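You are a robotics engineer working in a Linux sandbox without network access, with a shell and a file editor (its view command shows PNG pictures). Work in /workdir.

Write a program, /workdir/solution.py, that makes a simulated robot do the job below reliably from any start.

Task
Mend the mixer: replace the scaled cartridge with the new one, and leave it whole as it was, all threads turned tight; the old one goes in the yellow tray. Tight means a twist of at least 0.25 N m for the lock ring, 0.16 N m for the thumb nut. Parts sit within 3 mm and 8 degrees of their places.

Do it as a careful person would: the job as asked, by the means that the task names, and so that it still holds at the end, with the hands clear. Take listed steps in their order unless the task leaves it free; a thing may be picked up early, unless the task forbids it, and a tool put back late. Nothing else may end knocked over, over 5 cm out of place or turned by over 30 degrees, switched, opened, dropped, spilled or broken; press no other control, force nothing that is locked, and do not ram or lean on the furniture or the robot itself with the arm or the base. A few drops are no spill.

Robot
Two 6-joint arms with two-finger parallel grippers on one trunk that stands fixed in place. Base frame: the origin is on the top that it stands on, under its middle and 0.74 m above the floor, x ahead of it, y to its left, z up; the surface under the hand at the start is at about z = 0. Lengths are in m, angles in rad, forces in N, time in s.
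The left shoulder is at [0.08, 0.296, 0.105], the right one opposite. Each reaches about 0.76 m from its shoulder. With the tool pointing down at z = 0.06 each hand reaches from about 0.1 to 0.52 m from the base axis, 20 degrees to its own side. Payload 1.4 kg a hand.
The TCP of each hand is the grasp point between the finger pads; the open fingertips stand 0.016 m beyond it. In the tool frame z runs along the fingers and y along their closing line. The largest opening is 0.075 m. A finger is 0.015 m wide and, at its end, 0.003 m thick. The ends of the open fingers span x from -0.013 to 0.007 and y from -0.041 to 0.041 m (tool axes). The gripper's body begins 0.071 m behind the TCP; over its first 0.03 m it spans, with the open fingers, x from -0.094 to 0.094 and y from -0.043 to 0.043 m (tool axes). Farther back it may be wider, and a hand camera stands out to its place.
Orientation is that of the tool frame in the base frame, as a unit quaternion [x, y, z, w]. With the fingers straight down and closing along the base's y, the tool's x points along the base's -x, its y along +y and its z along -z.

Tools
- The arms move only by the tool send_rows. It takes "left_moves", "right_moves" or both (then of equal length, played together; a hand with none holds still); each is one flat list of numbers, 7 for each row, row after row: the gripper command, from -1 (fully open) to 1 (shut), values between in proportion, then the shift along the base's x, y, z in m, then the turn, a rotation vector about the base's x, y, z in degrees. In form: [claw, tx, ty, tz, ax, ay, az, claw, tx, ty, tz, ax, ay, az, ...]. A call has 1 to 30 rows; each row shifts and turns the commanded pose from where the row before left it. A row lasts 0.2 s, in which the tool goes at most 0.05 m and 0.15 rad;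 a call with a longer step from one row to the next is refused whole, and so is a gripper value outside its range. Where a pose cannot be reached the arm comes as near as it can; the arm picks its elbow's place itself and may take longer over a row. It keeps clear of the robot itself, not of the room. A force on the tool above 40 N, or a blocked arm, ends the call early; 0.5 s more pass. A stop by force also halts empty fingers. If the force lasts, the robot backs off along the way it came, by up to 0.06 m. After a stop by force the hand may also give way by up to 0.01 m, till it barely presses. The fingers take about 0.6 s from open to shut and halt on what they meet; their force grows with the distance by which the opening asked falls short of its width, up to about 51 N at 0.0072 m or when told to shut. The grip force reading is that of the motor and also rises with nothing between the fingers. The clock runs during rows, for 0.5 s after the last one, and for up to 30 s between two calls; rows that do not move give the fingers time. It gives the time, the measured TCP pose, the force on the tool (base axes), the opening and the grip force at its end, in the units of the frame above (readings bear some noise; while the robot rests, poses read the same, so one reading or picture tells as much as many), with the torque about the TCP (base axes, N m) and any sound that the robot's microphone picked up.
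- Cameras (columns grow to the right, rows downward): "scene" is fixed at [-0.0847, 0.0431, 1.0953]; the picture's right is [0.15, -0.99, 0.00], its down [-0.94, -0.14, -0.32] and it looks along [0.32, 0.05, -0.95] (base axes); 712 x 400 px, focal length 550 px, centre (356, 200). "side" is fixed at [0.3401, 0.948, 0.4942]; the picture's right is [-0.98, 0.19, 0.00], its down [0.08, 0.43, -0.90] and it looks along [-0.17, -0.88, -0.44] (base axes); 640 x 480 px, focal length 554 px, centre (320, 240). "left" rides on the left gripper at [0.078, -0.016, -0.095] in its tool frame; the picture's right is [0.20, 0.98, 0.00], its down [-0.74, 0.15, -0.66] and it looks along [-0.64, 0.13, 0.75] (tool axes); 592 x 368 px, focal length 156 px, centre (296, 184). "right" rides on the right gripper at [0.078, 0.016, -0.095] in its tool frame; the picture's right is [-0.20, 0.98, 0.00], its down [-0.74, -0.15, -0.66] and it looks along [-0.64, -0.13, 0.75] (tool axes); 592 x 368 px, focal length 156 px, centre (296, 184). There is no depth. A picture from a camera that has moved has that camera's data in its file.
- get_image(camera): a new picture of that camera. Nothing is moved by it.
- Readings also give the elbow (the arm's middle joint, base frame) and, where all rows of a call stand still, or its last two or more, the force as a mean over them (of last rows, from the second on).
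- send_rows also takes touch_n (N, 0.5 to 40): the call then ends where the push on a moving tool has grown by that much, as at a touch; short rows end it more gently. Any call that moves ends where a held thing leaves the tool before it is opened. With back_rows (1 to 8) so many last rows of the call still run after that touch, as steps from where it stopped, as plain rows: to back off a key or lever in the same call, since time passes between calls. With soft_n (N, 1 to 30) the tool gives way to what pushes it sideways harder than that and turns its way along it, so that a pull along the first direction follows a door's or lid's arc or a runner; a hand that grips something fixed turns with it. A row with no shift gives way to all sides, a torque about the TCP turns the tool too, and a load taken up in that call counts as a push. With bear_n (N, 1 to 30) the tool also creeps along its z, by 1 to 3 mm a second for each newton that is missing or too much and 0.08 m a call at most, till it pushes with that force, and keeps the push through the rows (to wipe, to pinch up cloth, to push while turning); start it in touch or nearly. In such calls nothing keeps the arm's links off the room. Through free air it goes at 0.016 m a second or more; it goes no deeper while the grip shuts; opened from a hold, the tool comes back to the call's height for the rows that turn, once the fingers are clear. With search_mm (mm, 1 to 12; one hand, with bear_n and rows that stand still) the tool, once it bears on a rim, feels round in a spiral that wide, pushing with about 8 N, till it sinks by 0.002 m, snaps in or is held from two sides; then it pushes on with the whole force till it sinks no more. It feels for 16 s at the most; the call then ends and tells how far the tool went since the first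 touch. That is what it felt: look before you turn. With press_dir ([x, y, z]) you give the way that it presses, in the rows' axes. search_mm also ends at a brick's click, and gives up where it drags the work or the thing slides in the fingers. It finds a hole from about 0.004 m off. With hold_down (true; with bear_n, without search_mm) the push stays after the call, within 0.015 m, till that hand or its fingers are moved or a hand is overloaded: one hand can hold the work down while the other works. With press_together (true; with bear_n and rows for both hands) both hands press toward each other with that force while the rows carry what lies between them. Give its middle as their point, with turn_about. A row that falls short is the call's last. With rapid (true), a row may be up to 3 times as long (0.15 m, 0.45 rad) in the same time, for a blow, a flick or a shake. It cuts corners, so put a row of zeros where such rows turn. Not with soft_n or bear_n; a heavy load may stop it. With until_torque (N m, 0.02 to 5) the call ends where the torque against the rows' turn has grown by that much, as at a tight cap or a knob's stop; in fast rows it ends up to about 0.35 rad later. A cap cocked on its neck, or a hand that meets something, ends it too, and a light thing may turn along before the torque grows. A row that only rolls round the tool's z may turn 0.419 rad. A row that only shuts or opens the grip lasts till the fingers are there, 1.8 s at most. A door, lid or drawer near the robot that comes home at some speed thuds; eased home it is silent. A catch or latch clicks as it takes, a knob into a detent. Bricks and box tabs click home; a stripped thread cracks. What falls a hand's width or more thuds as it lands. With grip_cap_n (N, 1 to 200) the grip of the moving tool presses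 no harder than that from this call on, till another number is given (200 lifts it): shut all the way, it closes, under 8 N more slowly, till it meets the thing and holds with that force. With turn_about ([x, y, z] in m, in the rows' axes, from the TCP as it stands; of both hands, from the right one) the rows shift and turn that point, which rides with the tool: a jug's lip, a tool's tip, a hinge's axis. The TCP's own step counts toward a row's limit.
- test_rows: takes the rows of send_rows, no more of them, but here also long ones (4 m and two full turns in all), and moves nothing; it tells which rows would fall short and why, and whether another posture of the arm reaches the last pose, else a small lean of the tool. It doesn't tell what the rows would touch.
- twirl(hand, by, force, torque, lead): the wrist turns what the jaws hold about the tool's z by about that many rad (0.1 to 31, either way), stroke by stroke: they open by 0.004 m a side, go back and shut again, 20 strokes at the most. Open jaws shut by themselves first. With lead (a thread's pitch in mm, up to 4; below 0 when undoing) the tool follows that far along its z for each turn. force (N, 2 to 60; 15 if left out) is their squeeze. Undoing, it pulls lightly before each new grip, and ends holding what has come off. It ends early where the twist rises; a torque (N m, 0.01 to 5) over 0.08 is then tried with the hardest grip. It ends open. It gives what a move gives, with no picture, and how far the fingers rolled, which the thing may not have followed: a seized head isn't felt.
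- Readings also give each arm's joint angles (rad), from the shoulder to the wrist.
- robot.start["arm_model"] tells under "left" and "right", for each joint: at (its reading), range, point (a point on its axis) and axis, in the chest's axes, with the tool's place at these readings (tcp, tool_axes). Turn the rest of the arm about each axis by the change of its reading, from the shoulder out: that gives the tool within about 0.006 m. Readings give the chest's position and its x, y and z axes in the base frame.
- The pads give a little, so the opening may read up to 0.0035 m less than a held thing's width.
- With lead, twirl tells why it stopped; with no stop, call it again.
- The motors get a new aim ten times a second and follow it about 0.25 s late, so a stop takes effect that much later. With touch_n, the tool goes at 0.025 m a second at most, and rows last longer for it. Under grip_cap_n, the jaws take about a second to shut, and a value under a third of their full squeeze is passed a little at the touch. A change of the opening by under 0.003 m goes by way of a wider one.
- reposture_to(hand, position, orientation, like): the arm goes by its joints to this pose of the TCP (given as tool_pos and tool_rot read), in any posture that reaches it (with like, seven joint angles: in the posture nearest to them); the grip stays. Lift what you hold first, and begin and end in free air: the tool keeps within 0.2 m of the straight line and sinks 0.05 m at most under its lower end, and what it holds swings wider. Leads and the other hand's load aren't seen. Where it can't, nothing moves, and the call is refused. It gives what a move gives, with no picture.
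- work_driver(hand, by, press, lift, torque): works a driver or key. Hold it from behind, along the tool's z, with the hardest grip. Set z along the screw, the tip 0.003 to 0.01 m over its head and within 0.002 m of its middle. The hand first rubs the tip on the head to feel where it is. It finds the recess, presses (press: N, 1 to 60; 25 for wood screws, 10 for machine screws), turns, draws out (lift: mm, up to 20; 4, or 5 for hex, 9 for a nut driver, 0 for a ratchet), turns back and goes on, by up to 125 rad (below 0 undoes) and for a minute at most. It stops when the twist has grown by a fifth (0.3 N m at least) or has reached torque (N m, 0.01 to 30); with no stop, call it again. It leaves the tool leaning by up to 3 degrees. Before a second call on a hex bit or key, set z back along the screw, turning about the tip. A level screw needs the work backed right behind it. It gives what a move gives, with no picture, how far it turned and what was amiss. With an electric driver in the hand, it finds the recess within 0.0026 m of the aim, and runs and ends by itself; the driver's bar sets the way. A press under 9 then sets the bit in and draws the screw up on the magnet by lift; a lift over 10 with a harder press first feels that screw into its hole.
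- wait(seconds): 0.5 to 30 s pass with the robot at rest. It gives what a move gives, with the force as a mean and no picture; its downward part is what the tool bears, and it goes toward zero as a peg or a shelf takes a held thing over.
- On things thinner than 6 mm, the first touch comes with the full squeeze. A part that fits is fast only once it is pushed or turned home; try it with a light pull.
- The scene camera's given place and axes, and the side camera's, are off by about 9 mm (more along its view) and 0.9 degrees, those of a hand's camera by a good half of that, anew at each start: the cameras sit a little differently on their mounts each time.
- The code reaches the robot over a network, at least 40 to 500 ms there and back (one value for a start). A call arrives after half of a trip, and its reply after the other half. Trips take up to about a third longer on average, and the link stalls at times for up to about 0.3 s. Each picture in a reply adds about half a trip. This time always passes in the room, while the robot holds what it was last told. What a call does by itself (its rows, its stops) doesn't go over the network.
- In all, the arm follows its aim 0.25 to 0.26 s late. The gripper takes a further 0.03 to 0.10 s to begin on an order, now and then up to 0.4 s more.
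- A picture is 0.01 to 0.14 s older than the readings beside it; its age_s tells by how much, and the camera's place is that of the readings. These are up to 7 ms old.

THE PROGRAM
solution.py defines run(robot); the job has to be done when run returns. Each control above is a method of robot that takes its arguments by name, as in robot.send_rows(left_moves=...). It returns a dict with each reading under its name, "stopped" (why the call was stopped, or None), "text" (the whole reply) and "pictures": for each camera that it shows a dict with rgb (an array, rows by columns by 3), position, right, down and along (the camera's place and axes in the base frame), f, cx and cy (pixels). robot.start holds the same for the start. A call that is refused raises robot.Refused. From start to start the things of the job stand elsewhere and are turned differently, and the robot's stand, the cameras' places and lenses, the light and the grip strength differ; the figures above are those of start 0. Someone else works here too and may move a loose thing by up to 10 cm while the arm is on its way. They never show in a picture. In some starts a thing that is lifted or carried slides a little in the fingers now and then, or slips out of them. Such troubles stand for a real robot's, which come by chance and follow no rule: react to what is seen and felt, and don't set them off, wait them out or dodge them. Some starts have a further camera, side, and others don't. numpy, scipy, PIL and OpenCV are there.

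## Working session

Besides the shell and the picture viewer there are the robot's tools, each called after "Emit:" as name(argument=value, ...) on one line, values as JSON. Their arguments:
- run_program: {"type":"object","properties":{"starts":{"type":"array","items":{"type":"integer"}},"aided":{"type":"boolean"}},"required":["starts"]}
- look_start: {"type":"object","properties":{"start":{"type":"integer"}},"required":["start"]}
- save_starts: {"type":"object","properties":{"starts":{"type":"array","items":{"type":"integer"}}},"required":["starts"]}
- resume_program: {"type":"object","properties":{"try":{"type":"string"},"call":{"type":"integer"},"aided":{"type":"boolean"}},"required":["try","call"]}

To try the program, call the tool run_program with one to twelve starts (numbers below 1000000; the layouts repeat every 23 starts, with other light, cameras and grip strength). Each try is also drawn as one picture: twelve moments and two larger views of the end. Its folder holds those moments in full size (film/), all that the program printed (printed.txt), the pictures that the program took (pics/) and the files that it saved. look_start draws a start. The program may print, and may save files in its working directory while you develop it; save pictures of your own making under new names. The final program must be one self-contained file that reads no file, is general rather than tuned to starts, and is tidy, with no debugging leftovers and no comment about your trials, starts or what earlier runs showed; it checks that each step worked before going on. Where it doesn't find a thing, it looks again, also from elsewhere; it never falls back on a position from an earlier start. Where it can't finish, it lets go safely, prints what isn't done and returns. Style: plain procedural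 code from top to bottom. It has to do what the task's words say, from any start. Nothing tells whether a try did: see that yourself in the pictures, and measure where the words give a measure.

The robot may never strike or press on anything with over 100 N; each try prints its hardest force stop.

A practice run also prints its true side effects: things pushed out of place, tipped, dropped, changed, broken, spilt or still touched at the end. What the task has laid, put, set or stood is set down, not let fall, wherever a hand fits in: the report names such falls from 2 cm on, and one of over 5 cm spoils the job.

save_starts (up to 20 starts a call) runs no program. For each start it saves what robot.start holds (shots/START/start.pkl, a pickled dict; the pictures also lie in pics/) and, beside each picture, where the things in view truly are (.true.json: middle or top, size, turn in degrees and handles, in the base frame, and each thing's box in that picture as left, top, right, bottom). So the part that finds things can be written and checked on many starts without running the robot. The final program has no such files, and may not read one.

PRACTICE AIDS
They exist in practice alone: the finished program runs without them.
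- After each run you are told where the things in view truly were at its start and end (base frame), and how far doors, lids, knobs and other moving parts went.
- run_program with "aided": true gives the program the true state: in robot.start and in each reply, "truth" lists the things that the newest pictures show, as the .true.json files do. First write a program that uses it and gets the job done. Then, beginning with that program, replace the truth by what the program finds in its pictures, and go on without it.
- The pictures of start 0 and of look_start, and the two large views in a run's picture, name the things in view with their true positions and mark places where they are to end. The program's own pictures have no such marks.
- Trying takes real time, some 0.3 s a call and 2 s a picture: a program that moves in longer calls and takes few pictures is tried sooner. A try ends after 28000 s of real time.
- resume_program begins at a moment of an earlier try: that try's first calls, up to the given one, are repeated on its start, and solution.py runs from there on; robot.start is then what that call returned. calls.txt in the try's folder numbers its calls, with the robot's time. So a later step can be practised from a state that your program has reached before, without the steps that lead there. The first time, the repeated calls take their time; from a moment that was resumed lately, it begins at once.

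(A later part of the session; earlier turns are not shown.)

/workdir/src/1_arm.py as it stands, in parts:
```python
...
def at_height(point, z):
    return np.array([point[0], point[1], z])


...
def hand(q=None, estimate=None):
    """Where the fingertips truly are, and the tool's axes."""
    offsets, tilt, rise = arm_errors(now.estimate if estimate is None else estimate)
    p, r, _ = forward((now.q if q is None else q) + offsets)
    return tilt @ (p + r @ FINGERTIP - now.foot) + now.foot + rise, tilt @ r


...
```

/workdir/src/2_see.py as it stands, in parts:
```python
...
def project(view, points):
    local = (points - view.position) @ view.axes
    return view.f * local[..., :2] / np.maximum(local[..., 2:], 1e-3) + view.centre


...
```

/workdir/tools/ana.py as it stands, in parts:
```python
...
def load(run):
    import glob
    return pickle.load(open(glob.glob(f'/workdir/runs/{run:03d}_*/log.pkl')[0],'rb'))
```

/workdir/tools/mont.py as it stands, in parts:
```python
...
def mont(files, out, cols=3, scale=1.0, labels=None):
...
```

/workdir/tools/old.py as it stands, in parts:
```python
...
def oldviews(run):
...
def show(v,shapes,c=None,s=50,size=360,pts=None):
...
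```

```bash
cd /workdir; cat dev/loc.py; cat dev/base.py | head -150; ls runs; ls runs/023_start20; cat tools/ana.py tools/mont.py tools/p.sh
```

```text
from scipy.optimize import least_squares
MOUNT_P=np.array([.078,-.016,-.0951]);MOUNT_R=rotv(np.radians([-34.335,-27.945,74.696]))
FP=np.array([-4.83,7.06,-0.07,2.68,-27.35,6.84,0.59,7.45,-54.47,7.,2.7,19.7,-10.02])*1e-3
def finger(w,p=FP):
    lv=[np.array([[x,y,z] for x in q[:2] for y in q[2:4]]) for q,z in zip([p[0:4],p[4:8],p[8:12]],[.013,p[12]-.003,-.043])]
    return [np.vstack(lv[k:k+2])*[1,s,1]+[0,s*w/2,0] for s in(1,-1) for k in(0,1)]
PLATE=box((-.0498,.0552),(-.085,.085),(.002,.024),.0074)
OCC=[lathe((.030,.018),(.028,.11),(.018,.125)),lathe((.017,.12),(.017,.162)),box((-.082,0),(-.012,.012),(.136,.148)),box((-.1,0),(-.014,.014),(.05,.082)),box((-.013,.013),(-.108,-.088),(0,.004)),box((-.013,.013),(.088,.108),(0,.004))]
def fit_mount(views):
    x=np.zeros(6)
    for reach in(14,10,6,3,2,1.5):
        ms=[]
        for c,w in views:
            m=match(moved(c,x,c['p']),finger(w),edge_dark,reach,step=1.5);X=np.vstack(finger(w));ok=(X[m[0]]*(1-m[2])+X[m[1]]*m[2])[:,2]>-.033;ms.append([q[ok] for q in m])
        f=lambda x:np.r_[np.concatenate([misfit(moved(c,x,c['p']),finger(w),m) for (c,w),m in zip(views,ms)])/(.1+.1*reach),x[:3]/.004,x[3:]/.005]
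        x=least_squares(f,x,loss='cauchy',f_scale=1.5,x_scale=.01).x
    return x
def toolcam(pic): 
    return moved(dict(cam_of(pic),p=MOUNT_P,R=MOUNT_R),C['mount'],MOUNT_P)
def posed(c,q,x):
    p,R=kin(A['left']['M'],q,x);return dict(c,p=p+R@c['p'],R=R@c['R']),p,R
def locate(reaches=(6,3,2,1.5),tag='loc',hide=()):
    a=A['left'];c=toolcam(snap(tag=tag)['pictures']['left']);q=joints();m0=C['m'];g0=hand()[0]
    x=x0=np.r_[a['off'][:11],np.zeros(6)];P=np.diag(SD**2);P[:11,:11]=a['P'][:11,:11];W=np.linalg.inv(np.linalg.cholesky(P))
    for reach in reaches:
        cam,p,R=posed(c,q,x);occ=[o+m0 for o in OCC]+[F@R.T+p for F in finger(width())+list(hide)]
        m=match(cam,[PLATE+m0],edge_white,reach,occ)
        f=lambda x:np.r_[soft(misfit(posed(c,q,x)[0],[PLATE+m0],m)/(.2+.1*reach)),W@(x-x0)]
        o=least_squares(f,x,x_scale=.01,ftol=1e-4);x=o.x
    a['off']=LOG[-1]['off']=x;a['P']=np.linalg.inv(o.jac.T@o.jac)
    print('locate #%d'%S['n'],np.round(x[:11]*1000).astype(int),np.round(x[11:]*1000).astype(int),len(m[0]),'G',np.round((hand()[0]-m0)*1000,1),'d',np.round((hand()[0]-g0)*1000,1))
def soft(r): return np.sign(r)*1.5*np.sqrt(np.log1p((r/1.5)**2))
def gw(w): return float(np.clip(1-2*w/.075,-1,1))
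def tt(*names):
    print('   TRUE',[(t['name'],t['centre'],t['yaw'],t['tilt']) for t in LOG[-1].get('truth',[]) if t['name'] in names or (not names and 'centre' in t and t['name'] not in('leaflet','scrap tray'))])
def setup():
    m=np.array(truth('cover dome')['centre']);m[2]=0;C['m']=m;C['az']=az=np.arctan2(m[1]-.3,m[0]-.06)
    p,R=hand();go([p[0]-.04,p[1],.2],tool_rot(0,D(18)))
    go(m+[-.03,0,.2],tool_rot(az,D(13)));views=[]
    for g in(-1,.2):
        grip(g);views.append((dict(cam_of(snap()['pictures']['left']),p=MOUNT_P,R=MOUNT_R),width()))
    C['mount']=fit_mount(views);print('mount',C['mount']*1000);grip(-1)
    locate((20,14,8,4,2,1.5))
    for da,roll,r in((-.5,.6,.3),(0,0,.33),(.6,-.7,.26),(0,.9,.25),(0,-.6,.3)):
        go(polar(r,az+da,.2),tool_rot(az+da+roll,D(18)));locate((10,6,3,2,1.5))
    go(m+[0,0,.19],tool_rot(az,D(14)));locate()
def restore(run,n):
    L=[d for d in pickle.load(open(glob.glob('/workdir/runs/%03d_*/log.pkl'%run)[0],'rb')) if d['n']<=n]
    a,c=L[-1]['AC'];C.update(c);S['n']=n
    for h in a:A[h].update(a[h]);A[h]['g']=A[h].get('sent',A[h]['g'])
    S['r']=[d for d in L if 'left_tool_pos' in d][-1]
    LOG[0]['n']=n
    if 'left_tool_pos' not in LOG[0]:LOG[0].update({k:v for k,v in S['r'].items() if k.startswith(('left_','right_'))})
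    LOG[0].setdefault('truth',[t for d in L[::-1] for t in d.get('truth',[])])
def arc(g,yaw0,yaw1,tilt,dz=0,w=.12,tag='arc',**kw):
    n=int(abs(yaw1-yaw0)/w)+1
    return follow([(g+[0,0,dz*t],tool_rot(yaw0+(yaw1-yaw0)*t,tilt)) for t in np.arange(1,n+1)/n],tag=tag,**kw)
def polar(r,a,z): return np.array([.06+r*np.cos(a),.3+r*np.sin(a),z])
def swing(to,T=D(16),roll=0,z=.2,r=.28):
    p,R=hand();a0=np.arctan2(p[1]-.3,p[0]-.06);P=[(p,R)]+[(polar(r,b,z),tool_rot(b+roll,T)) for b in np.linspace(a0,to,int(abs(to-a0)/.12)+2)]
    follow(line(*P[0],*P[1])+P[2:],tag='swing')
def lower(to,R,most=.02,tag='low'):
    go(to+[0,0,.008],R,v=.015);z=to[2]-.002
    while z>to[2]-most:
        a=A['left'];send([solve(a,np.r_[to[:2],z+t],R,joints())+BAND*[0,1,1,-1,0,0] for t in(.003,0)],tag=tag);brief(tag+' %.1f'%(z*1000))
        if hand()[0][2]>z+.0045:break
        z-=.004
    send([joints()+BAND*[0,.5,.5,-.5,0,0]],tag='relax');brief('relax')
def park(a,r,z,T,roll=0,w=.06,name=None):
    swing(a,roll=roll);p=polar(r,a,z);R=tool_rot(a+roll,T);go(p+[0,0,.05],R);snap();tt(name);lower(p,R);tt(name)
    grip(gw(w));snap();tt(name);go(p+[0,0,.04],R);snap();go(p+[0,0,.1],R);snap();tt(name)
def views():
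    m=C['m'];az=C['az']
    for z,roll,T in((.19,0,14),(.16,0,5),(.17,-1.2,12),(.17,1.2,12)):
        go(m+[0,0,z+.01*(z==.16 and C.get('top',0)>.15)],tool_rot(az+roll,D(T)),g=-1);locate()
    snap('side');go(m+[0,0,.19],tool_rot(az,D(14)));tt()
def repost(p,R,h='left'):
    a=A[h];q=solve(a,p,R,joints(h));P,Q,_=fk(a['M'],q)
    r=S['robot'].reposture_to(hand=h,position=[float(x) for x in P],orientation=[float(x) for x in Rot.from_matrix(Q).as_quat()],like=[float(x) for x in np.insert(q,2,0)])
    S['n']+=1;rec(r,'repost');a['aim']=q;brief('repost')
def cen(N): return np.array(truth(N)['centre'])
def settle(p,R,up=.008,tol=.0006,tag='settle'):
    b=np.zeros(3)
    for k in range(4):
        p0,R0=hand();follow(line(p0,R0,p-b+[0,0,up],R,.01)+line(p-b+[0,0,up],R,p-b,R,.004),quiet=True,tag=tag)
        e=hand()[0]-p
        if np.linalg.norm(e[:2])<tol:break
        b+=e
    brief(tag+' %d'%k,want=(p,R))
def shift(d,v=.004,tag='shift',dr=np.zeros(3),**kw):
    a=A['left'];p,R=hand('left',a['aim']);q=a['aim'];aims=[]
    for P,Q in line(p,R,p+d,rotv(dr)@R,v):
        q=solve(a,P,Q,q);aims.append(q)
    send(aims,tag=tag,**kw);brief(tag)
def fetch(N,z,w,cap=30,T=D(12),dx=0,yaw=None):
    c=cen(N);c[2]=0;a=np.arctan2(c[1]-.3,c[0]-.06);swing(a);y=a if yaw is None else yaw;R=tool_rot(y,T)
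    c+=.003*np.array([np.cos(a),np.sin(a),0])+dx*np.array([np.cos(y),np.sin(y),0])
    go(c+[0,0,.06],R,g=gw(w));snap();go(c+[0,0,.03],R);snap();go(c+[0,0,z],R,v=.005);snap();grip(1,grip_cap_n=cap);snap();tt(N)
    go(c+[0,0,.05],R);snap();tt(N);swing(C['az']+.2)
def seat(N,R,zs,offs,down,dc=0):
    m=C['m'];go(m+[0,0,.195],R);locate();tt(N)
    d=cen(N)-dc-hand()[0];print('centre rel G',d)
    go(m+[0,0,zs+.02]-d,R,v=.008);locate();tt(N)
    for off in offs:
        p=m+[*off,zs]-d;settle(p,R,up=.014,tol=.001);locate();tt(N)
        shift([0,0,-down]);tt(N);locate()
        if off!=offs[-1]:go(p+[0,0,.006],R,v=.008)
    return d
def leave(w):
    grip(gw(w));tt();p,R=hand();go(np.r_[p[:2],.19],R,v=.02);locate();tt()
import pickle,copy,glob
from scipy.optimize import least_squares
LOG=[]
S={}
A={}
D=np.radians
BAND=np.array([5.5,13,16,12,9,6.5])*1e-3
G=np.array([0,0,.014]);FOOT=np.array([.06,.3,0])
X0=np.r_[0,.008,.008,-.04,0,0,0,-.022,-.003,0,-.002,np.zeros(6)];SD=np.r_[.012,.012,.012,.03,.02,.06,.008,.01,.008,.008,.004,.003,.001,.001,.002,.002,.002]
C=dict(mount=np.zeros(6))
def rec(r,tag,**kw):
    if LOG:LOG[-1]['AC']=copy.deepcopy(({h:{k:v for k,v in a.items() if k!='M'} for h,a in A.items()},C))
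    d=dict(r);d['tag']=tag;d['n']=S.get('n',0);d.update(kw)
    LOG.append(d)
    if 'left_tool_pos' in r: S['r']=r
    return r
def dump():
    rec({},'end');LOG.pop()
    pickle.dump(LOG,open('log.pkl','wb'))
def pose(h='left'):
    r=S['r'];return np.array(r[h+'_tool_pos']),Rot.from_quat(r[h+'_tool_rot']).as_matrix()
def joints(h='left'): return ik(A[h]['M'],*pose(h),np.array(S['r'][h+'_joint angles'])[JOINTS])
def kin(M,q,x):
    p,R,_=fk(M,q+x[:6]+x[11:17]);Q=rotv([x[6],x[7],0]);return Q@(p-FOOT)+FOOT+x[8:11],Q@R
def hand(h='left',q=None):
    p,R=kin(A[h]['M'],joints(h) if q is None else q,A[h]['off']);return p+R@G,R
def width(h='left'): return S['r'][h+'_gripper_width']
def init(robot):
    S['robot']=robot; rec(robot.start,'start')
    s=robot.start if 'arm_model' in robot.start else pickle.load(open('/workdir/shots/20/start.pkl','rb'))
    for h in('left','right'):
        A[h]=dict(M=make_model(s,h),off=X0*(h=='left'),P=np.diag(SD**2),g=-1.)
        if 'left_tool_pos' in robot.start:A[h]['aim']=joints(h)
def brief(tag,h='left',want=None):
    r=S['r'];p,R=hand(h)
    if want is None:want=hand(h,A[h]['aim'])
    extra=[l for l in r['text'].split('\n') if not any(l.startswith(x) for x in('t:','left_','right_','chest','left joints','right joints'))]
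    print(tag,'#%d'%S.get('n',0),'G',np.round((p-C.get('m',0))*1000,1),'err',np.round((p-want[0])*1000,1),np.round(np.degrees(logr(R@want[1].T)),1),'F',np.round(r.get(h+'_mean force',r[h+'_ft_force']),1),'Tz',r[h+'_ft_torque'][2],'w',r[h+'_gripper_width'],r[h+'_gripper_force'],r['stopped'] or '',extra or '')
def solve(a,at,R,q):
    M=a['M'];x=a['off'];off=x[:6]+x[11:17];q=q+off;Q=rotv([-x[6],-x[7],0]);at=Q@(at-FOOT-x[8:11])+FOOT;R=Q@R
    for _ in range(9):
        q=ik(M,at-R@G,R,q);over=q[3]-off[3]-(M['rng'][3,1]-0.03)
        if over<1e-4:break
        R=rotv(-fk(M,q)[2][3:,3]*over*0.55)@R
    return q-off
def send(aims,h='left',grips=None,hold=2,tag='',**kw):
    a=A[h];p,R,_=fk(a['M'],a['aim']);rows=[];g0=a.get('sent',a['g'])
    for k,q in enumerate(aims):
        g=a['g'] if grips is None else grips[k]
        p2,R2,_=fk(a['M'],q);dp=p2-p;dr=logr(R2@R.T);n=int(max(np.linalg.norm(dp)/0.049,np.linalg.norm(dr)/0.149))+1
        rows+=[[g,*(dp/n),*np.degrees(dr/n)]]*n;p,R=p2,R2
    a['g']=g
    rows+=[[g,0,0,0,0,0,0]]*hold
    for k in range(0,len(rows),30):
        r=S['robot'].send_rows(**{h+'_moves':[float(x) for row in rows[k:k+30] for x in row]},**kw);S['n']=S.get('n',0)+1
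        g=a['g'];a['g']=g0;rec(r,tag,aim=aims[-1],hand=h,off=a['off']);a['g']=g
        if r['stopped'] or 'out of reach' in r['text']:
            a['aim']=joints(h);brief('STOP '+tag,h);return False
    a['sent']=a['g'];a['aim']=aims[-1];return True
def follow(poses,h='left',eps=7e-4,tag='follow',quiet=False,**kw):
    a=A[h];q=at=joints(h);lag=a['aim']-q;aims=[];way=np.zeros(6)
    for p,R in poses:
        q=solve(a,p,R,q);go=np.abs(q-at)>eps
        way=np.where(go,np.sign(q-at),way);at=np.where(go,q,at)
        lag=np.where(go,way*BAND,lag);aims.append(at+lag)
    ok=send(aims,h,tag=tag,**kw)
    if not quiet:brief(tag,h,poses[-1])
    return ok
def line(p0,R0,p,R,v=0.03,w=0.1):
    dp=p-p0;dr=logr(R@R0.T);n=int(max(np.linalg.norm(dp)/v,np.linalg.norm(dr)/w))+1
    return [(p0+dp*t,rotv(dr*t)@R0) for t in np.arange(1,n+1)/n]
def go(p=None,R=None,g=None,h='left',v=0.03,w=0.1,tag='go',**kw):
    p0,R0=hand(h);p=p0 if p is None else np.array(p,float);R=R0 if R is None else R
    if g is not None:A[h]['g']=g
    return follow(line(p0,R0,p,R,v,w),h,tag=tag,**kw)
def grip(g,h='left',n=3,**kw):
    send([A[h]['aim']],h,[g],hold=n,tag='grip',**kw);brief('grip',h)
def snap(cam='left',tag='pic'):
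    S['n']=S.get('n',0)+1
    h=cam if cam in A else 'left'
    return rec(S['robot'].get_image(camera=cam),tag,state={k:v for k,v in S['r'].items() if k not in('pictures','truth')},off=A[h]['off'],mount=C['mount'],m=C.get('m'),q=joints(h))
def truth(name):
    for d in LOG[::-1]:
        for t in d.get('truth',[]):
            if t['name']==name:return t
def run(robot):
    np.set_printoptions(precision=4,suppress=True,linewidth=200)
    init(robot)
    try: main(robot)
    finally: dump()
003_start1
004_start1
005_start20
006_start20
007_start20
008_start20
009_start20
010_start20
011_start20
012_start20
013_start1
013_start10
013_start19
013_start20
014_start20
015_start20
016_start20
017_start20
018_start20
019_start20
020_start20
021_start20
022_start20
023_start20
calls.txt
film
film.png
log.pkl
pics
printed.txt
solution.py
import sys,pickle;sys.path.insert(0,'/workdir/tools')
from kin import *
np.set_printoptions(precision=3,suppress=True,linewidth=200)
def load(run):
    import glob
    return pickle.load(open(glob.glob(f'/workdir/runs/{run:03d}_*/log.pkl')[0],'rb'))
import sys, cv2, numpy as np
def mont(files, out, cols=3, scale=1.0, labels=None):
    ims=[cv2.imread(f) if isinstance(f,str) else f for f in files]
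    ims=[cv2.resize(i,None,fx=scale,fy=scale,interpolation=cv2.INTER_AREA if scale<1 else cv2.INTER_CUBIC) for i in ims]
    h=max(i.shape[0] for i in ims); w=max(i.shape[1] for i in ims)
    rows=(len(ims)+cols-1)//cols
    M=np.zeros((rows*h,cols*w,3),np.uint8)
    for k,i in enumerate(ims):
        r,c=divmod(k,cols); M[r*h:r*h+i.shape[0],c*w:c*w+i.shape[1]]=i
        lab=labels[k] if labels else (files[k][-28:] if isinstance(files[k],str) else str(k))
        cv2.putText(M,lab,(c*w+3,r*h+12),cv2.FONT_HERSHEY_SIMPLEX,0.4,(0,255,255),1)
    cv2.imwrite(out,M)
if __name__=='__main__':
    mont(sys.argv[4:],sys.argv[1],int(sys.argv[2]),float(sys.argv[3]))
#!/bin/bash
# compact print of a run's log
cat /workdir/runs/$(printf %03d $1)_*/printed.txt | sed 's/locate \(#[0-9]*\).*G \[/locate \1 G [/' | tr -s ' ' | sed -z 's/ *\n TRUE \[(/ T(/g' | sed "s/T('[a-z ]*', /T(/" | cut -c1-${2:-200}
```

View /workdir/start0/pics/000_scene.png

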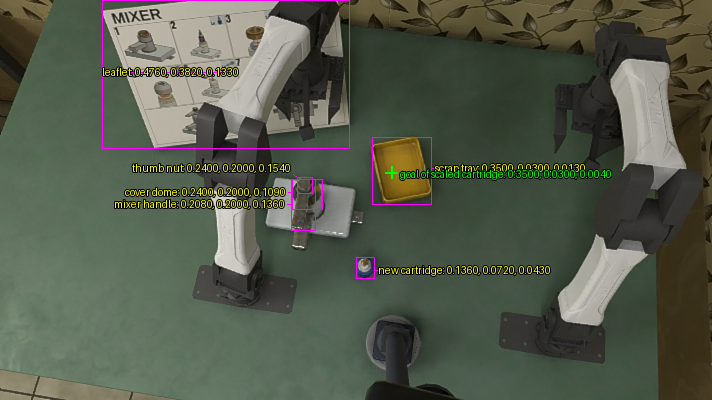

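```bash
cd /workdir; cat > /tmp/l.py <<'E'
import json,glob,numpy as np
for s in range(23):
    T={}
    for f in glob.glob(f'shots/{s}/**/*.true.json',recursive=True):
        d=json.load(open(f))
        for t in (d if isinstance(d,list) else d.get('things',d.get('truth',[]))): T[t['name']]=t
    m=np.array(T['cover dome']['centre'][:2]);F=np.array([.06,.3])
    def pol(n):
        if n not in T: return 'none'
        c=np.array(T[n]['centre'][:2]);return 'xy %s rel %s r %.2f az %4.0f yaw %4.0f'%(np.round(c,2),np.round(c-m,2),np.linalg.norm(c-F),np.degrees(np.arctan2(*(c-F)[::-1])),T[n]['yaw'])
    print(s,'m',m,'r %.2f az %3.0f'%(np.linalg.norm(m-F),np.degrees(np.arctan2(*(m-F)[::-1]))),'| C',pol('new cartridge'),'| T',pol('scrap tray'),'| L',np.round(T['leaflet']['centre'][:2],2),round(T['leaflet']['yaw']))
print(json.dumps(T,indent=0)[:2500].replace('\n',''))
E
python3 /tmp/l.py | tr -s ' '
cat > /tmp/o.py <<'E'
exec(open('/workdir/tools/old.py').read())
for run in range(14,24):
    V=oldviews(run)
    print(run,[(n,int(v.hand[0][2]*1000)) for n,v in V.items()])
E
python3 /tmp/o.py | tr -d ' '
```

```text
0 m [0.24 0.2 ] r 0.21 az -29 | C xy [0.14 0.07] rel [-0.1 -0.13] r 0.24 az -72 yaw 43 | T xy [0.35 0.03] rel [ 0.11 -0.17] r 0.40 az -43 yaw -160 | L [0.48 0.38] -74
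1 m [0.34 0.15] r 0.32 az -28 | C xy [0.16 0.01] rel [-0.18 -0.14] r 0.31 az -71 yaw -179 | T xy [ 0.23 -0.15] rel [-0.11 -0.3 ] r 0.48 az -70 yaw -1 | L [0.63 0.46] -89
2 m [0.34 0.25] r 0.28 az -10 | C xy [0.25 0.12] rel [-0.09 -0.13] r 0.26 az -43 yaw -122 | T xy [ 0.33 -0.1 ] rel [-0.01 -0.34] r 0.48 az -55 yaw -52 | L [0.6 0.61] -103
3 m [0.29 0.15] r 0.27 az -33 | C xy [0.16 0.04] rel [-0.13 -0.11] r 0.28 az -69 yaw 97 | T xy [ 0.17 -0.12] rel [-0.12 -0.27] r 0.44 az -75 yaw -125 | L [0.46 0.47] -89
4 m [0.34 0.25] r 0.28 az -10 | C xy [0.27 0.16] rel [-0.07 -0.09] r 0.25 az -34 yaw 77 | T xy [0.27 0.05] rel [-0.07 -0.2 ] r 0.33 az -50 yaw -85 | L [0.64 0.56] -96
5 m [0.29 0.15] r 0.27 az -33 | C xy [0.15 0.06] rel [-0.14 -0.09] r 0.25 az -69 yaw 59 | T xy [ 0.28 -0.19] rel [-0.01 -0.34] r 0.54 az -66 yaw -70 | L [0.58 0.33] -78
6 m [0.29 0.15] r 0.27 az -33 | C xy [0.16 0.12] rel [-0.13 -0.03] r 0.21 az -60 yaw -105 | T xy [ 0.14 -0.08] rel [-0.15 -0.23] r 0.39 az -78 yaw -14 | L [0.5 0.41] -72
7 m [0.29 0.2 ] r 0.25 az -23 | C xy [0.19 0.15] rel [-0.1 -0.05] r 0.20 az -48 yaw -133 | T xy [ 0.19 -0.12] rel [-0.1 -0.32] r 0.44 az -72 yaw -104 | L [0.57 0.5 ] -104
8 m [0.34 0.2 ] r 0.30 az -20 | C xy [ 0.3 -0.07] rel [-0.04 -0.27] r 0.44 az -56 yaw 37 | T xy [0.23 0.1 ] rel [-0.11 -0.11] r 0.26 az -51 yaw 6 | L [0.56 0.45] -92
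9 m [0.34 0.15] r 0.32 az -28 | C xy [0.15 0.11] rel [-0.19 -0.04] r 0.21 az -65 yaw 139 | T xy [ 0.26 -0.07] rel [-0.08 -0.22] r 0.42 az -61 yaw -100 | L [0.51 0.52] -88
10 m [0.29 0.2 ] r 0.25 az -23 | C xy [0.15 0.02] rel [-0.14 -0.18] r 0.29 az -71 yaw -135 | T xy [ 0.31 -0.11] rel [ 0.02 -0.31] r 0.48 az -59 yaw -69 | L [0.6 0.38] -88
11 m [0.34 0.15] r 0.32 az -28 | C xy [0.27 0.02] rel [-0.07 -0.13] r 0.35 az -53 yaw -73 | T xy [ 0.22 -0.08] rel [-0.12 -0.23] r 0.42 az -67 yaw 175 | L [0.49 0.55] -104
12 m [0.34 0.15] r 0.32 az -28 | C xy [ 0.24 -0.13] rel [-0.1 -0.28] r 0.47 az -67 yaw 129 | T xy [ 0.39 -0.09] rel [ 0.05 -0.24] r 0.51 az -50 yaw -106 | L [0.57 0.36] -94
13 m [0.34 0.15] r 0.32 az -28 | C xy [0.22 0.08] rel [-0.12 -0.07] r 0.27 az -53 yaw -60 | T xy [ 0.23 -0.1 ] rel [-0.11 -0.25] r 0.43 az -66 yaw -88 | L [0.5 0.55] -92
14 m [0.34 0.15] r 0.32 az -28 | C xy [0.2 0.11] rel [-0.14 -0.04] r 0.24 az -54 yaw -35 | T xy [ 0.18 -0.08] rel [-0.16 -0.23] r 0.40 az -73 yaw -177 | L [0.55 0.5 ] -105
15 m [0.34 0.15] r 0.32 az -28 | C xy [0.19 0.1 ] rel [-0.15 -0.05] r 0.24 az -56 yaw 73 | T xy [ 0.34 -0.12] rel [-0. -0.27] r 0.50 az -57 yaw -89 | L [0.66 0.38] -94
16 m [0.34 0.15] r 0.32 az -28 | C xy [0.22 0.05] rel [-0.12 -0.1 ] r 0.30 az -56 yaw 17 | T xy [ 0.24 -0.13] rel [-0.1 -0.28] r 0.47 az -67 yaw 111 | L [0.65 0.43] -90
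17 m [0.34 0.15] r 0.32 az -28 | C xy [0.24 0.12] rel [-0.1 -0.03] r 0.26 az -44 yaw -11 | T xy [ 0.29 -0.18] rel [-0.05 -0.33] r 0.53 az -64 yaw -92 | L [0.63 0.36] -86
18 m [0.34 0.15] r 0.32 az -28 | C xy [0.23 0.06] rel [-0.11 -0.09] r 0.30 az -55 yaw 152 | T xy [ 0.34 -0.13] rel [-0. -0.28] r 0.51 az -57 yaw -96 | L [0.61 0.37] -106
19 m [0.34 0.15] r 0.32 az -28 | C xy [ 0.19 -0.01] rel [-0.15 -0.16] r 0.34 az -68 yaw 117 | T xy [ 0.26 -0.17] rel [-0.08 -0.32] r 0.51 az -67 yaw -58 | L [0.61 0.41] -79
20 m [0.34 0.15] r 0.32 az -28 | C xy [ 0.19 -0.06] rel [-0.15 -0.21] r 0.38 az -70 yaw -66 | T xy [ 0.36 -0.07] rel [ 0.02 -0.22] r 0.47 az -51 yaw -129 | L [0.57 0.37] -86
21 m [0.24 0.1 ] r 0.27 az -48 | C xy [ 0.2 -0.11] rel [-0.04 -0.21] r 0.44 az -71 yaw -21 | T xy [ 0.37 -0.22] rel [ 0.13 -0.32] r 0.61 az -60 yaw -64 | L [0.45 0.48] -88
22 m [0.24 0.1 ] r 0.27 az -48 | C xy [ 0.23 -0.08] rel [-0.01 -0.18] r 0.42 az -65 yaw -74 | T xy [ 0.36 -0.14] rel [ 0.12 -0.24] r 0.54 az -56 yaw -54 | L [0.41 0.46] -84
{"new cartridge": {"name": "new cartridge","centre": [0.234,-0.081,0.043],"size": [0.034,0.037,0.086],"yaw": -74.0,"tilt": 0,"foot_top_z": [0.0,0.086]},"mixer handle": {"name": "mixer handle","centre": [0.208,0.1,0.136],"size": [0.032,0.096,0.02],"yaw": -90.0,"tilt": 0,"foot_top_z": [0.126,0.146]},"cover dome": {"name": "cover dome","centre": [0.24,0.1,0.109],"size": [0.053,0.053,0.033],"yaw": -90.0,"tilt": 0,"foot_top_z": [0.092,0.125],"box": [0,0,44,50]},"thumb nut": {"name": "thumb nut","centre": [0.24,0.1,0.154],"size": [0.025,0.025,0.016],"yaw": -90.0,"tilt": 0,"foot_top_z": [0.146,0.162]},"yellow tray": {"name": "yellow tray","top": [0.361,-0.145,0.004],"size": [0.124,0.094],"yaw": -54.0},"leaflet": {"name": "leaflet","centre": [0.408,0.455,0.133],"size":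 [0.42,0.193,0.265],"yaw": -84.0,"tilt": 0,"foot_top_z": [0.0,0.265],"box": [211,131,578,368]},"scrap tray": {"name": "scrap tray","centre": [0.361,-0.145,0.013],"size": [0.13,0.1,0.025],"yaw": -54.0,"tilt": 0,"foot_top_z": [0.0,0.025],"box": [0,86,19,122]}}Traceback (most recent call last):
  File "/tmp/o.py", line 3, in <module>
    V=oldviews(run)
  File "<string>", line 11, in oldviews
ValueError: operands could not be broadcast together with shapes (6,) (0,) 
```

```bash
cd /workdir; cat > /tmp/o.py <<'E'
exec(open('/workdir/tools/old.py').read())
for run in range(15,24):
    try:V=oldviews(run)
    except Exception as e: print(run,e);continue
    print(run,[(n,int(v.hand[0][2]*1000)) for n,v in V.items()])
E
python3 /tmp/o.py | tr -d ' '; cat dev/e14.py | head -60
```

```text
15[(216,199),(218,199),(220,200),(222,199),(224,198),(226,198),(228,197),(230,199),(232,189),(234,169),(236,126),(238,129),(243,172),(247,53),(252,4),(254,45),(256,104),(259,188),(261,166),(263,168),(265,167),(269,167),(271,94),(273,94)]
16[(279,175),(283,52),(289,3),(291,41),(293,100),(296,189),(298,167),(300,168),(302,167),(306,138),(308,127),(310,127)]
17[(313,143),(315,113),(317,112),(322,175),(326,51),(331,5),(333,43),(335,101),(337,28),(340,29),(342,39),(346,189),(348,138),(350,127),(352,127),(354,128),(359,95),(367,95),(423,105)]
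18[(430,180),(437,190),(441,54),(448,6),(450,47),(452,105),(455,188),(457,140),(459,127),(461,127),(465,115),(467,115),(473,119),(476,120)]
19[(440,190),(443,98),(451,149),(453,180),(457,53),(464,1),(466,44),(468,103),(471,189),(473,138),(475,126),(477,126),(481,112),(483,112),(489,150),(492,189)]
20[(495,177),(497,89),(503,121),(505,134),(507,99),(509,101),(511,60),(513,46),(515,46),(517,78),(520,177),(522,154),(528,154),(536,151),(542,155),(550,152),(556,152),(564,153),(574,118),(576,117)]
21[(581,193),(583,136),(587,50),(589,19),(591,6),(593,5),(595,49),(598,182),(600,141),(602,129),(607,132),(610,108),(616,134),(619,108),(625,131),(628,108),(634,134),(637,102),(709,104)]
22[(723,190),(726,58),(728,28),(730,4),(732,4),(734,50),(737,192),(739,152),(741,133),(743,115),(748,136),(750,115),(753,190),(756,58),(758,29),(760,5),(762,5),(764,48),(767,194),(769,141),(771,121),(773,98),(777,125),(779,114),(786,188),(789,56),(791,27),(793,5),(795,5),(797,48),(800,192),(802,190),(805,173),(807,145),(810,133),(813,188)]
23[(818,58),(820,28),(822,4),(824,4),(826,49),(829,192),(831,183),(833,164),(835,160),(839,167),(841,156),(845,168),(847,154),(913,149)]
def fetch(N,z,w,cap=30,T=D(12),dx=0,yaw=None):
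    c=cen(N);c[2]=0;a=np.arctan2(c[1]-.3,c[0]-.06);swing(a);y=a if yaw is None else yaw;R=tool_rot(y,T)
    c+=.003*np.array([np.cos(a),np.sin(a),0])+dx*np.array([np.cos(y),np.sin(y),0])
    go(c+[0,0,.06],R,g=gw(w));snap();go(c+[0,0,.03],R);snap();go(c+[0,0,z],R,v=.005);snap();grip(1,grip_cap_n=cap);snap();tt(N)
    go(c+[0,0,.05],R);snap();tt(N);swing(C['az']+.2)
def seat(N,R,zs,offs,down,dc=0):
    m=C['m'];go(m+[0,0,.195],R);locate();tt(N)
    d=cen(N)-dc-hand()[0];print('centre rel G',d)
    go(m+[0,0,zs+.02]-d,R,v=.008);locate();tt(N)
    for off in offs:
        p=m+[*off,zs]-d;settle(p,R,up=.014,tol=.001);locate();tt(N)
        shift([0,0,-down]);tt(N);locate()
        if off!=offs[-1]:go(p+[0,0,.006],R,v=.008)
    return d
def leave(w):
    grip(gw(w));tt();p,R=hand();go(np.r_[p[:2],.19],R,v=.02);locate();tt()
def main(robot):
    restore(21,709);m=C['m'];az=C['az'];T=D(12);N='lock ring'
    grip(gw(.066));go(m+[0,0,.13],tool_rot(az,T));repost(m+[0,0,.14],tool_rot(az,T));g=m+[.001,0,.1]
    go(g,tool_rot(az+.1,T),v=.008);grip(1,grip_cap_n=200);tt(N)
    for k in range(12):
        shift([0,0,0],dr=[0,0,-D(1.5)]);tt(N)
        if S['r']['left_ft_torque'][2]>.6:break
    shift([0,0,0],dr=[0,0,D(3)]);leave(.07);R=tool_rot(az,T)
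    N='limit collar';fetch(N,.003,.05);seat(N,R,.137,[[.002,0],[0,0]],.026);leave(.045)
    N='cover dome';fetch(N,.006,.075);seat(N,R,.135,[[.003,0],[0,0]],.03)
    for k in range(3):shift([0,0,-.005]);tt(N)
    go(hand()[0]+[0,0,.006],R);tt(N);leave(.075)
    N='mixer handle';fetch(N,.005,.045,50,T+D(11),.004,D(80));R=tool_rot(0,T)
    seat(N,R,.176,[[0,0]],.028,[-.032,0,0]);shift([0,0,-.01]);tt(N);shift([0,0,-.006]);tt(N);locate();leave(.045);snap('side')
```

```bash
cd /workdir; cat > /tmp/o.py <<'E'
exec(open('/workdir/tools/old.py').read())
ims=[];lab=[]
for run,ns in ((21,(587,589,591,593,595,598)),(22,(726,728,730,732,756,758,760,762,789,791,793,795)),(23,(818,820,822,824)),(20,(497,509,511,513,515,517))):
    V=oldviews(run)
    for n in ns:
        v=V[n];c=project(v,at_height(v.hand[0],min(v.hand[0][2],.01) if n not in(595,598,517) else v.hand[0][2]))
        ims.append(show(v,[],c,70 if n in(789,791,793,795,497,509,511) else 50,270));lab.append('%d z%d'%(n,v.hand[0][2]*1000))
mont(ims,'v/a.png',7,1,lab)
E
python3 /tmp/o.py
```

```text
(no output)
```

View /workdir/v/a.png

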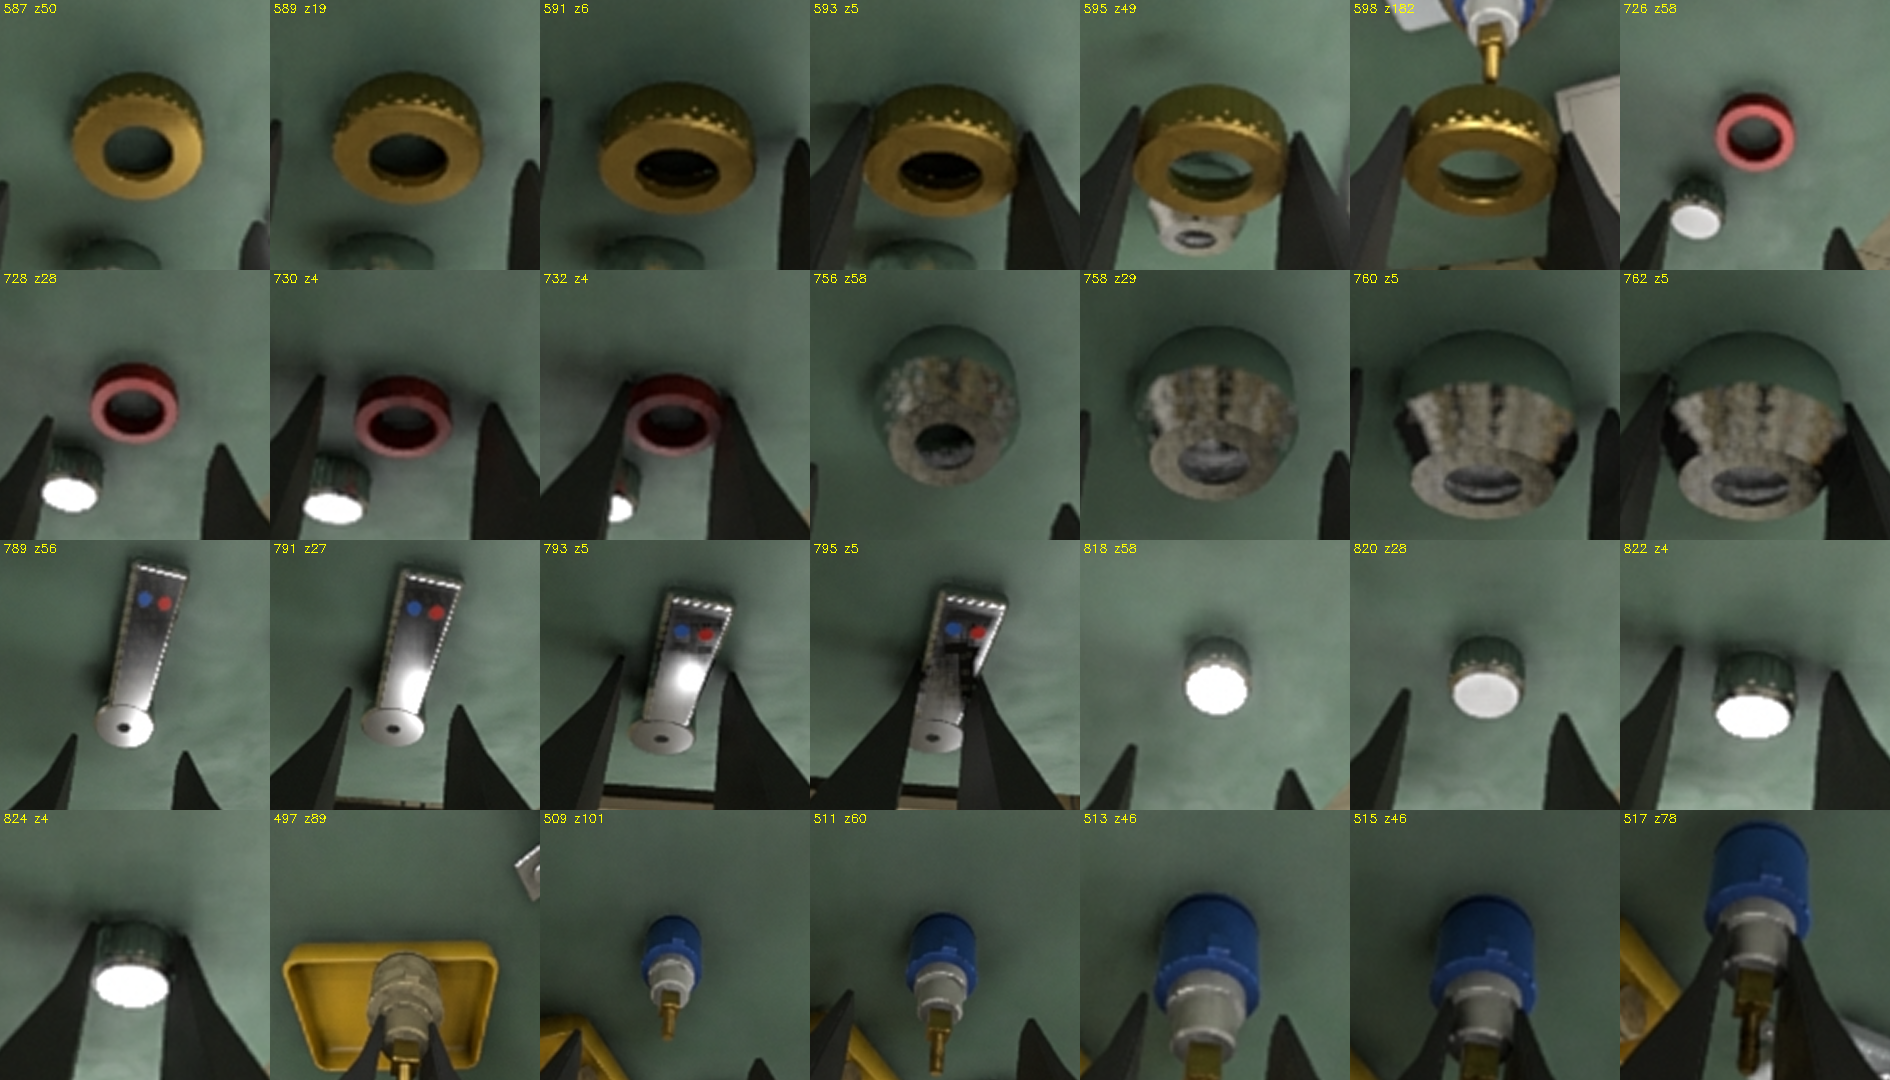

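```bash
cd /workdir; stat -c '%y %n' runs/013_*/* runs/012_*/printed.txt runs/014*/printed.txt | grep -E 'printed|solution|log.pkl'; for d in runs/013_*; do ls --full-time $d/pics | sed -n '2p;$p'; done; tools/p.sh 23 220 | tail -12; cat > /tmp/o.py <<'E'
exec(open('/workdir/tools/old.py').read())
ims=[];lab=[]
m=np.array([.34,.15,0])
for run,ns in ((15,(232,234,236,259,261,263,269,271)),(16,(296,298,300,306,308)),(17,(313,346,348,350,352,359)),(19,(473,475,481,492)),(20,(574,)),(22,(805,810,813)),(23,(831,))):
    V=oldviews(run)
    for n in ns:
        v=V[n];c=project(v,m+[0,0,.125])
        ims.append(show(v,[],c,60,270));lab.append('%d z%d'%(n,v.hand[0][2]*1000))
mont(ims,'v/a.png',7,1,lab)
E
python3 /tmp/o.py
```

```text
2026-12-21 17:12:21.950039540 +0000 runs/013_start1/log.pkl
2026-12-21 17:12:21.874716508 +0000 runs/013_start1/printed.txt
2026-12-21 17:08:38.932078064 +0000 runs/013_start1/solution.py
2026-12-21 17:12:33.810040245 +0000 runs/013_start10/log.pkl
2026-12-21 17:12:33.778040243 +0000 runs/013_start10/printed.txt
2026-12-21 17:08:39.740291606 +0000 runs/013_start10/solution.py
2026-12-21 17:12:22.738039587 +0000 runs/013_start19/log.pkl
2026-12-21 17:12:22.686039584 +0000 runs/013_start19/printed.txt
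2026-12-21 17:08:39.676701442 +0000 runs/013_start19/solution.py
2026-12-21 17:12:12.662038988 +0000 runs/013_start20/log.pkl
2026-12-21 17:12:12.526038980 +0000 runs/013_start20/printed.txt
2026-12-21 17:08:39.061587711 +0000 runs/013_start20/solution.py
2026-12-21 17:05:49.543510463 +0000 runs/012_start20/printed.txt
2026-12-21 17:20:41.886441198 +0000 runs/014_start20/printed.txt
-rw-r--r-- 1 agent agent    197 1970-01-01 00:00:00.000000000 +0000 000_left.json
-rw-r--r-- 1 agent agent 278268 1970-01-01 00:00:00.000000000 +0000 096_left.png
-rw-r--r-- 1 agent agent    198 1970-01-01 00:00:00.000000000 +0000 000_left.json
-rw-r--r-- 1 agent agent 269888 1970-01-01 00:00:00.000000000 +0000 097_left.png
-rw-r--r-- 1 agent agent    198 1970-01-01 00:00:00.000000000 +0000 000_left.json
-rw-r--r-- 1 agent agent 282929 1970-01-01 00:00:00.000000000 +0000 098_left.png
-rw-r--r-- 1 agent agent    197 1970-01-01 00:00:00.000000000 +0000 000_left.json
-rw-r--r-- 1 agent agent 278725 1970-01-01 00:00:00.000000000 +0000 096_left.png
shift #919 G [ -0.5 -1.7 149.8] err [-2.3 -1. -1.5] [-1.1 -0.5 2.9] F [-2.1 0.9 -0.2] Tz 0.43 w 0.0235 51.5 T([0.34, 0.15, 0.154], -100.0, 0)]
shift #920 G [ -0.5 -1.7 149.8] err [-2.3 -1. -1.5] [-1. -0.4 2.8] F [-2.3 0.9 0. ] Tz 0.4 w 0.0235 51.2 T([0.34, 0.15, 0.154], -102.0, 0)]
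shift #921 G [ -0.4 -1.5 149.9] err [-2.2 -0.7 -1.4] [-0.9 -0.3 3.2] F [-1.7 0.1 0.3] Tz 0.41 w 0.0235 50.6 T([0.34, 0.15, 0.154], -103.0, 0)]
shift #922 G [ -0.3 -1.4 149.9] err [-2.1 -0.7 -1.4] [-1. -0.3 3.1] F [-2.8 0.1 0.1] Tz 0.46 w 0.0235 50.8 T([0.34, 0.15, 0.154], -104.0, 0)]
shift #923 G [ -0.4 -1.4 149.9] err [-2.1 -0.6 -1.4] [-0.9 -0.2 3.5] F [-2.8 -0. -0. ] Tz 0.48 w 0.0235 50.0 T([0.34, 0.15, 0.154], -105.0, 0)]
shift #924 G [ -0.4 -1.5 149.9] err [-2.1 -0.7 -1.4] [-0.9 -0.2 3.7] F [-1.9 0.1 -0.1] Tz 0.55 w 0.0235 51.6 T([0.34, 0.15, 0.154], -107.0, 0)]
shift #925 G [ -0.3 -1.4 149.8] err [-2. -0.6 -1.5] [-0.9 -0. 4.1] F [-2.5 -0.1 -0.1] Tz 0.63 w 0.0235 51.2 T([0.34, 0.15, 0.154], -110.0, 0)]
shift #926 G [ -0.2 -1.3 149.8] err [-1.9 -0.5 -1.5] [-0.8 -0. 4.6] F [-1.8 -0.8 -0.2] Tz 0.75 w 0.0235 51.4 T([0.34, 0.15, 0.154], -113.0, 0)]
shift #927 G [ -0.1 -1.1 149.8] err [-1.8 -0.4 -1.5] [-0.8 -0. 4.3] F [-2.5 -0.8 -0.4] Tz 0.66 w 0.0237 50.3 T([0.34, 0.15, 0.154], -116.0, 0)]
shift #928 G [ 0.4 -1.7 149.8] err [-1.4 -1. -1.5] [-1. -0.2 4.3] F [-1.8 -0.9 -0.2] Tz 0.69 w 0.0237 50.9 T([0.34, 0.15, 0.154], -116.0, 0)]
shift #929 G [ 1.3 -1.9 150. ] err [-0.5 -1.1 -1.3] [-1. -0.3 3.9] F [-3.2 0.4 -0.2] Tz 0.55 w 0.0238 50.6 T([0.34, 0.15, 0.154], -116.0, 0)]
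shift #930 G [ 1.5 -2.7 150. ] err [-0.2 -1.9 -1.2] [-1.1 -0.4 3.9] F [-4. 0.8 -0.3] Tz 0.63 w 0.0239 50.7 T([0.34, 0.15, 0.154], -116.0, 0)] T('limit collar', [0.339, 0.15, 0.116], -88.0, 0), ('mixer handle', [0.308, 0.
```

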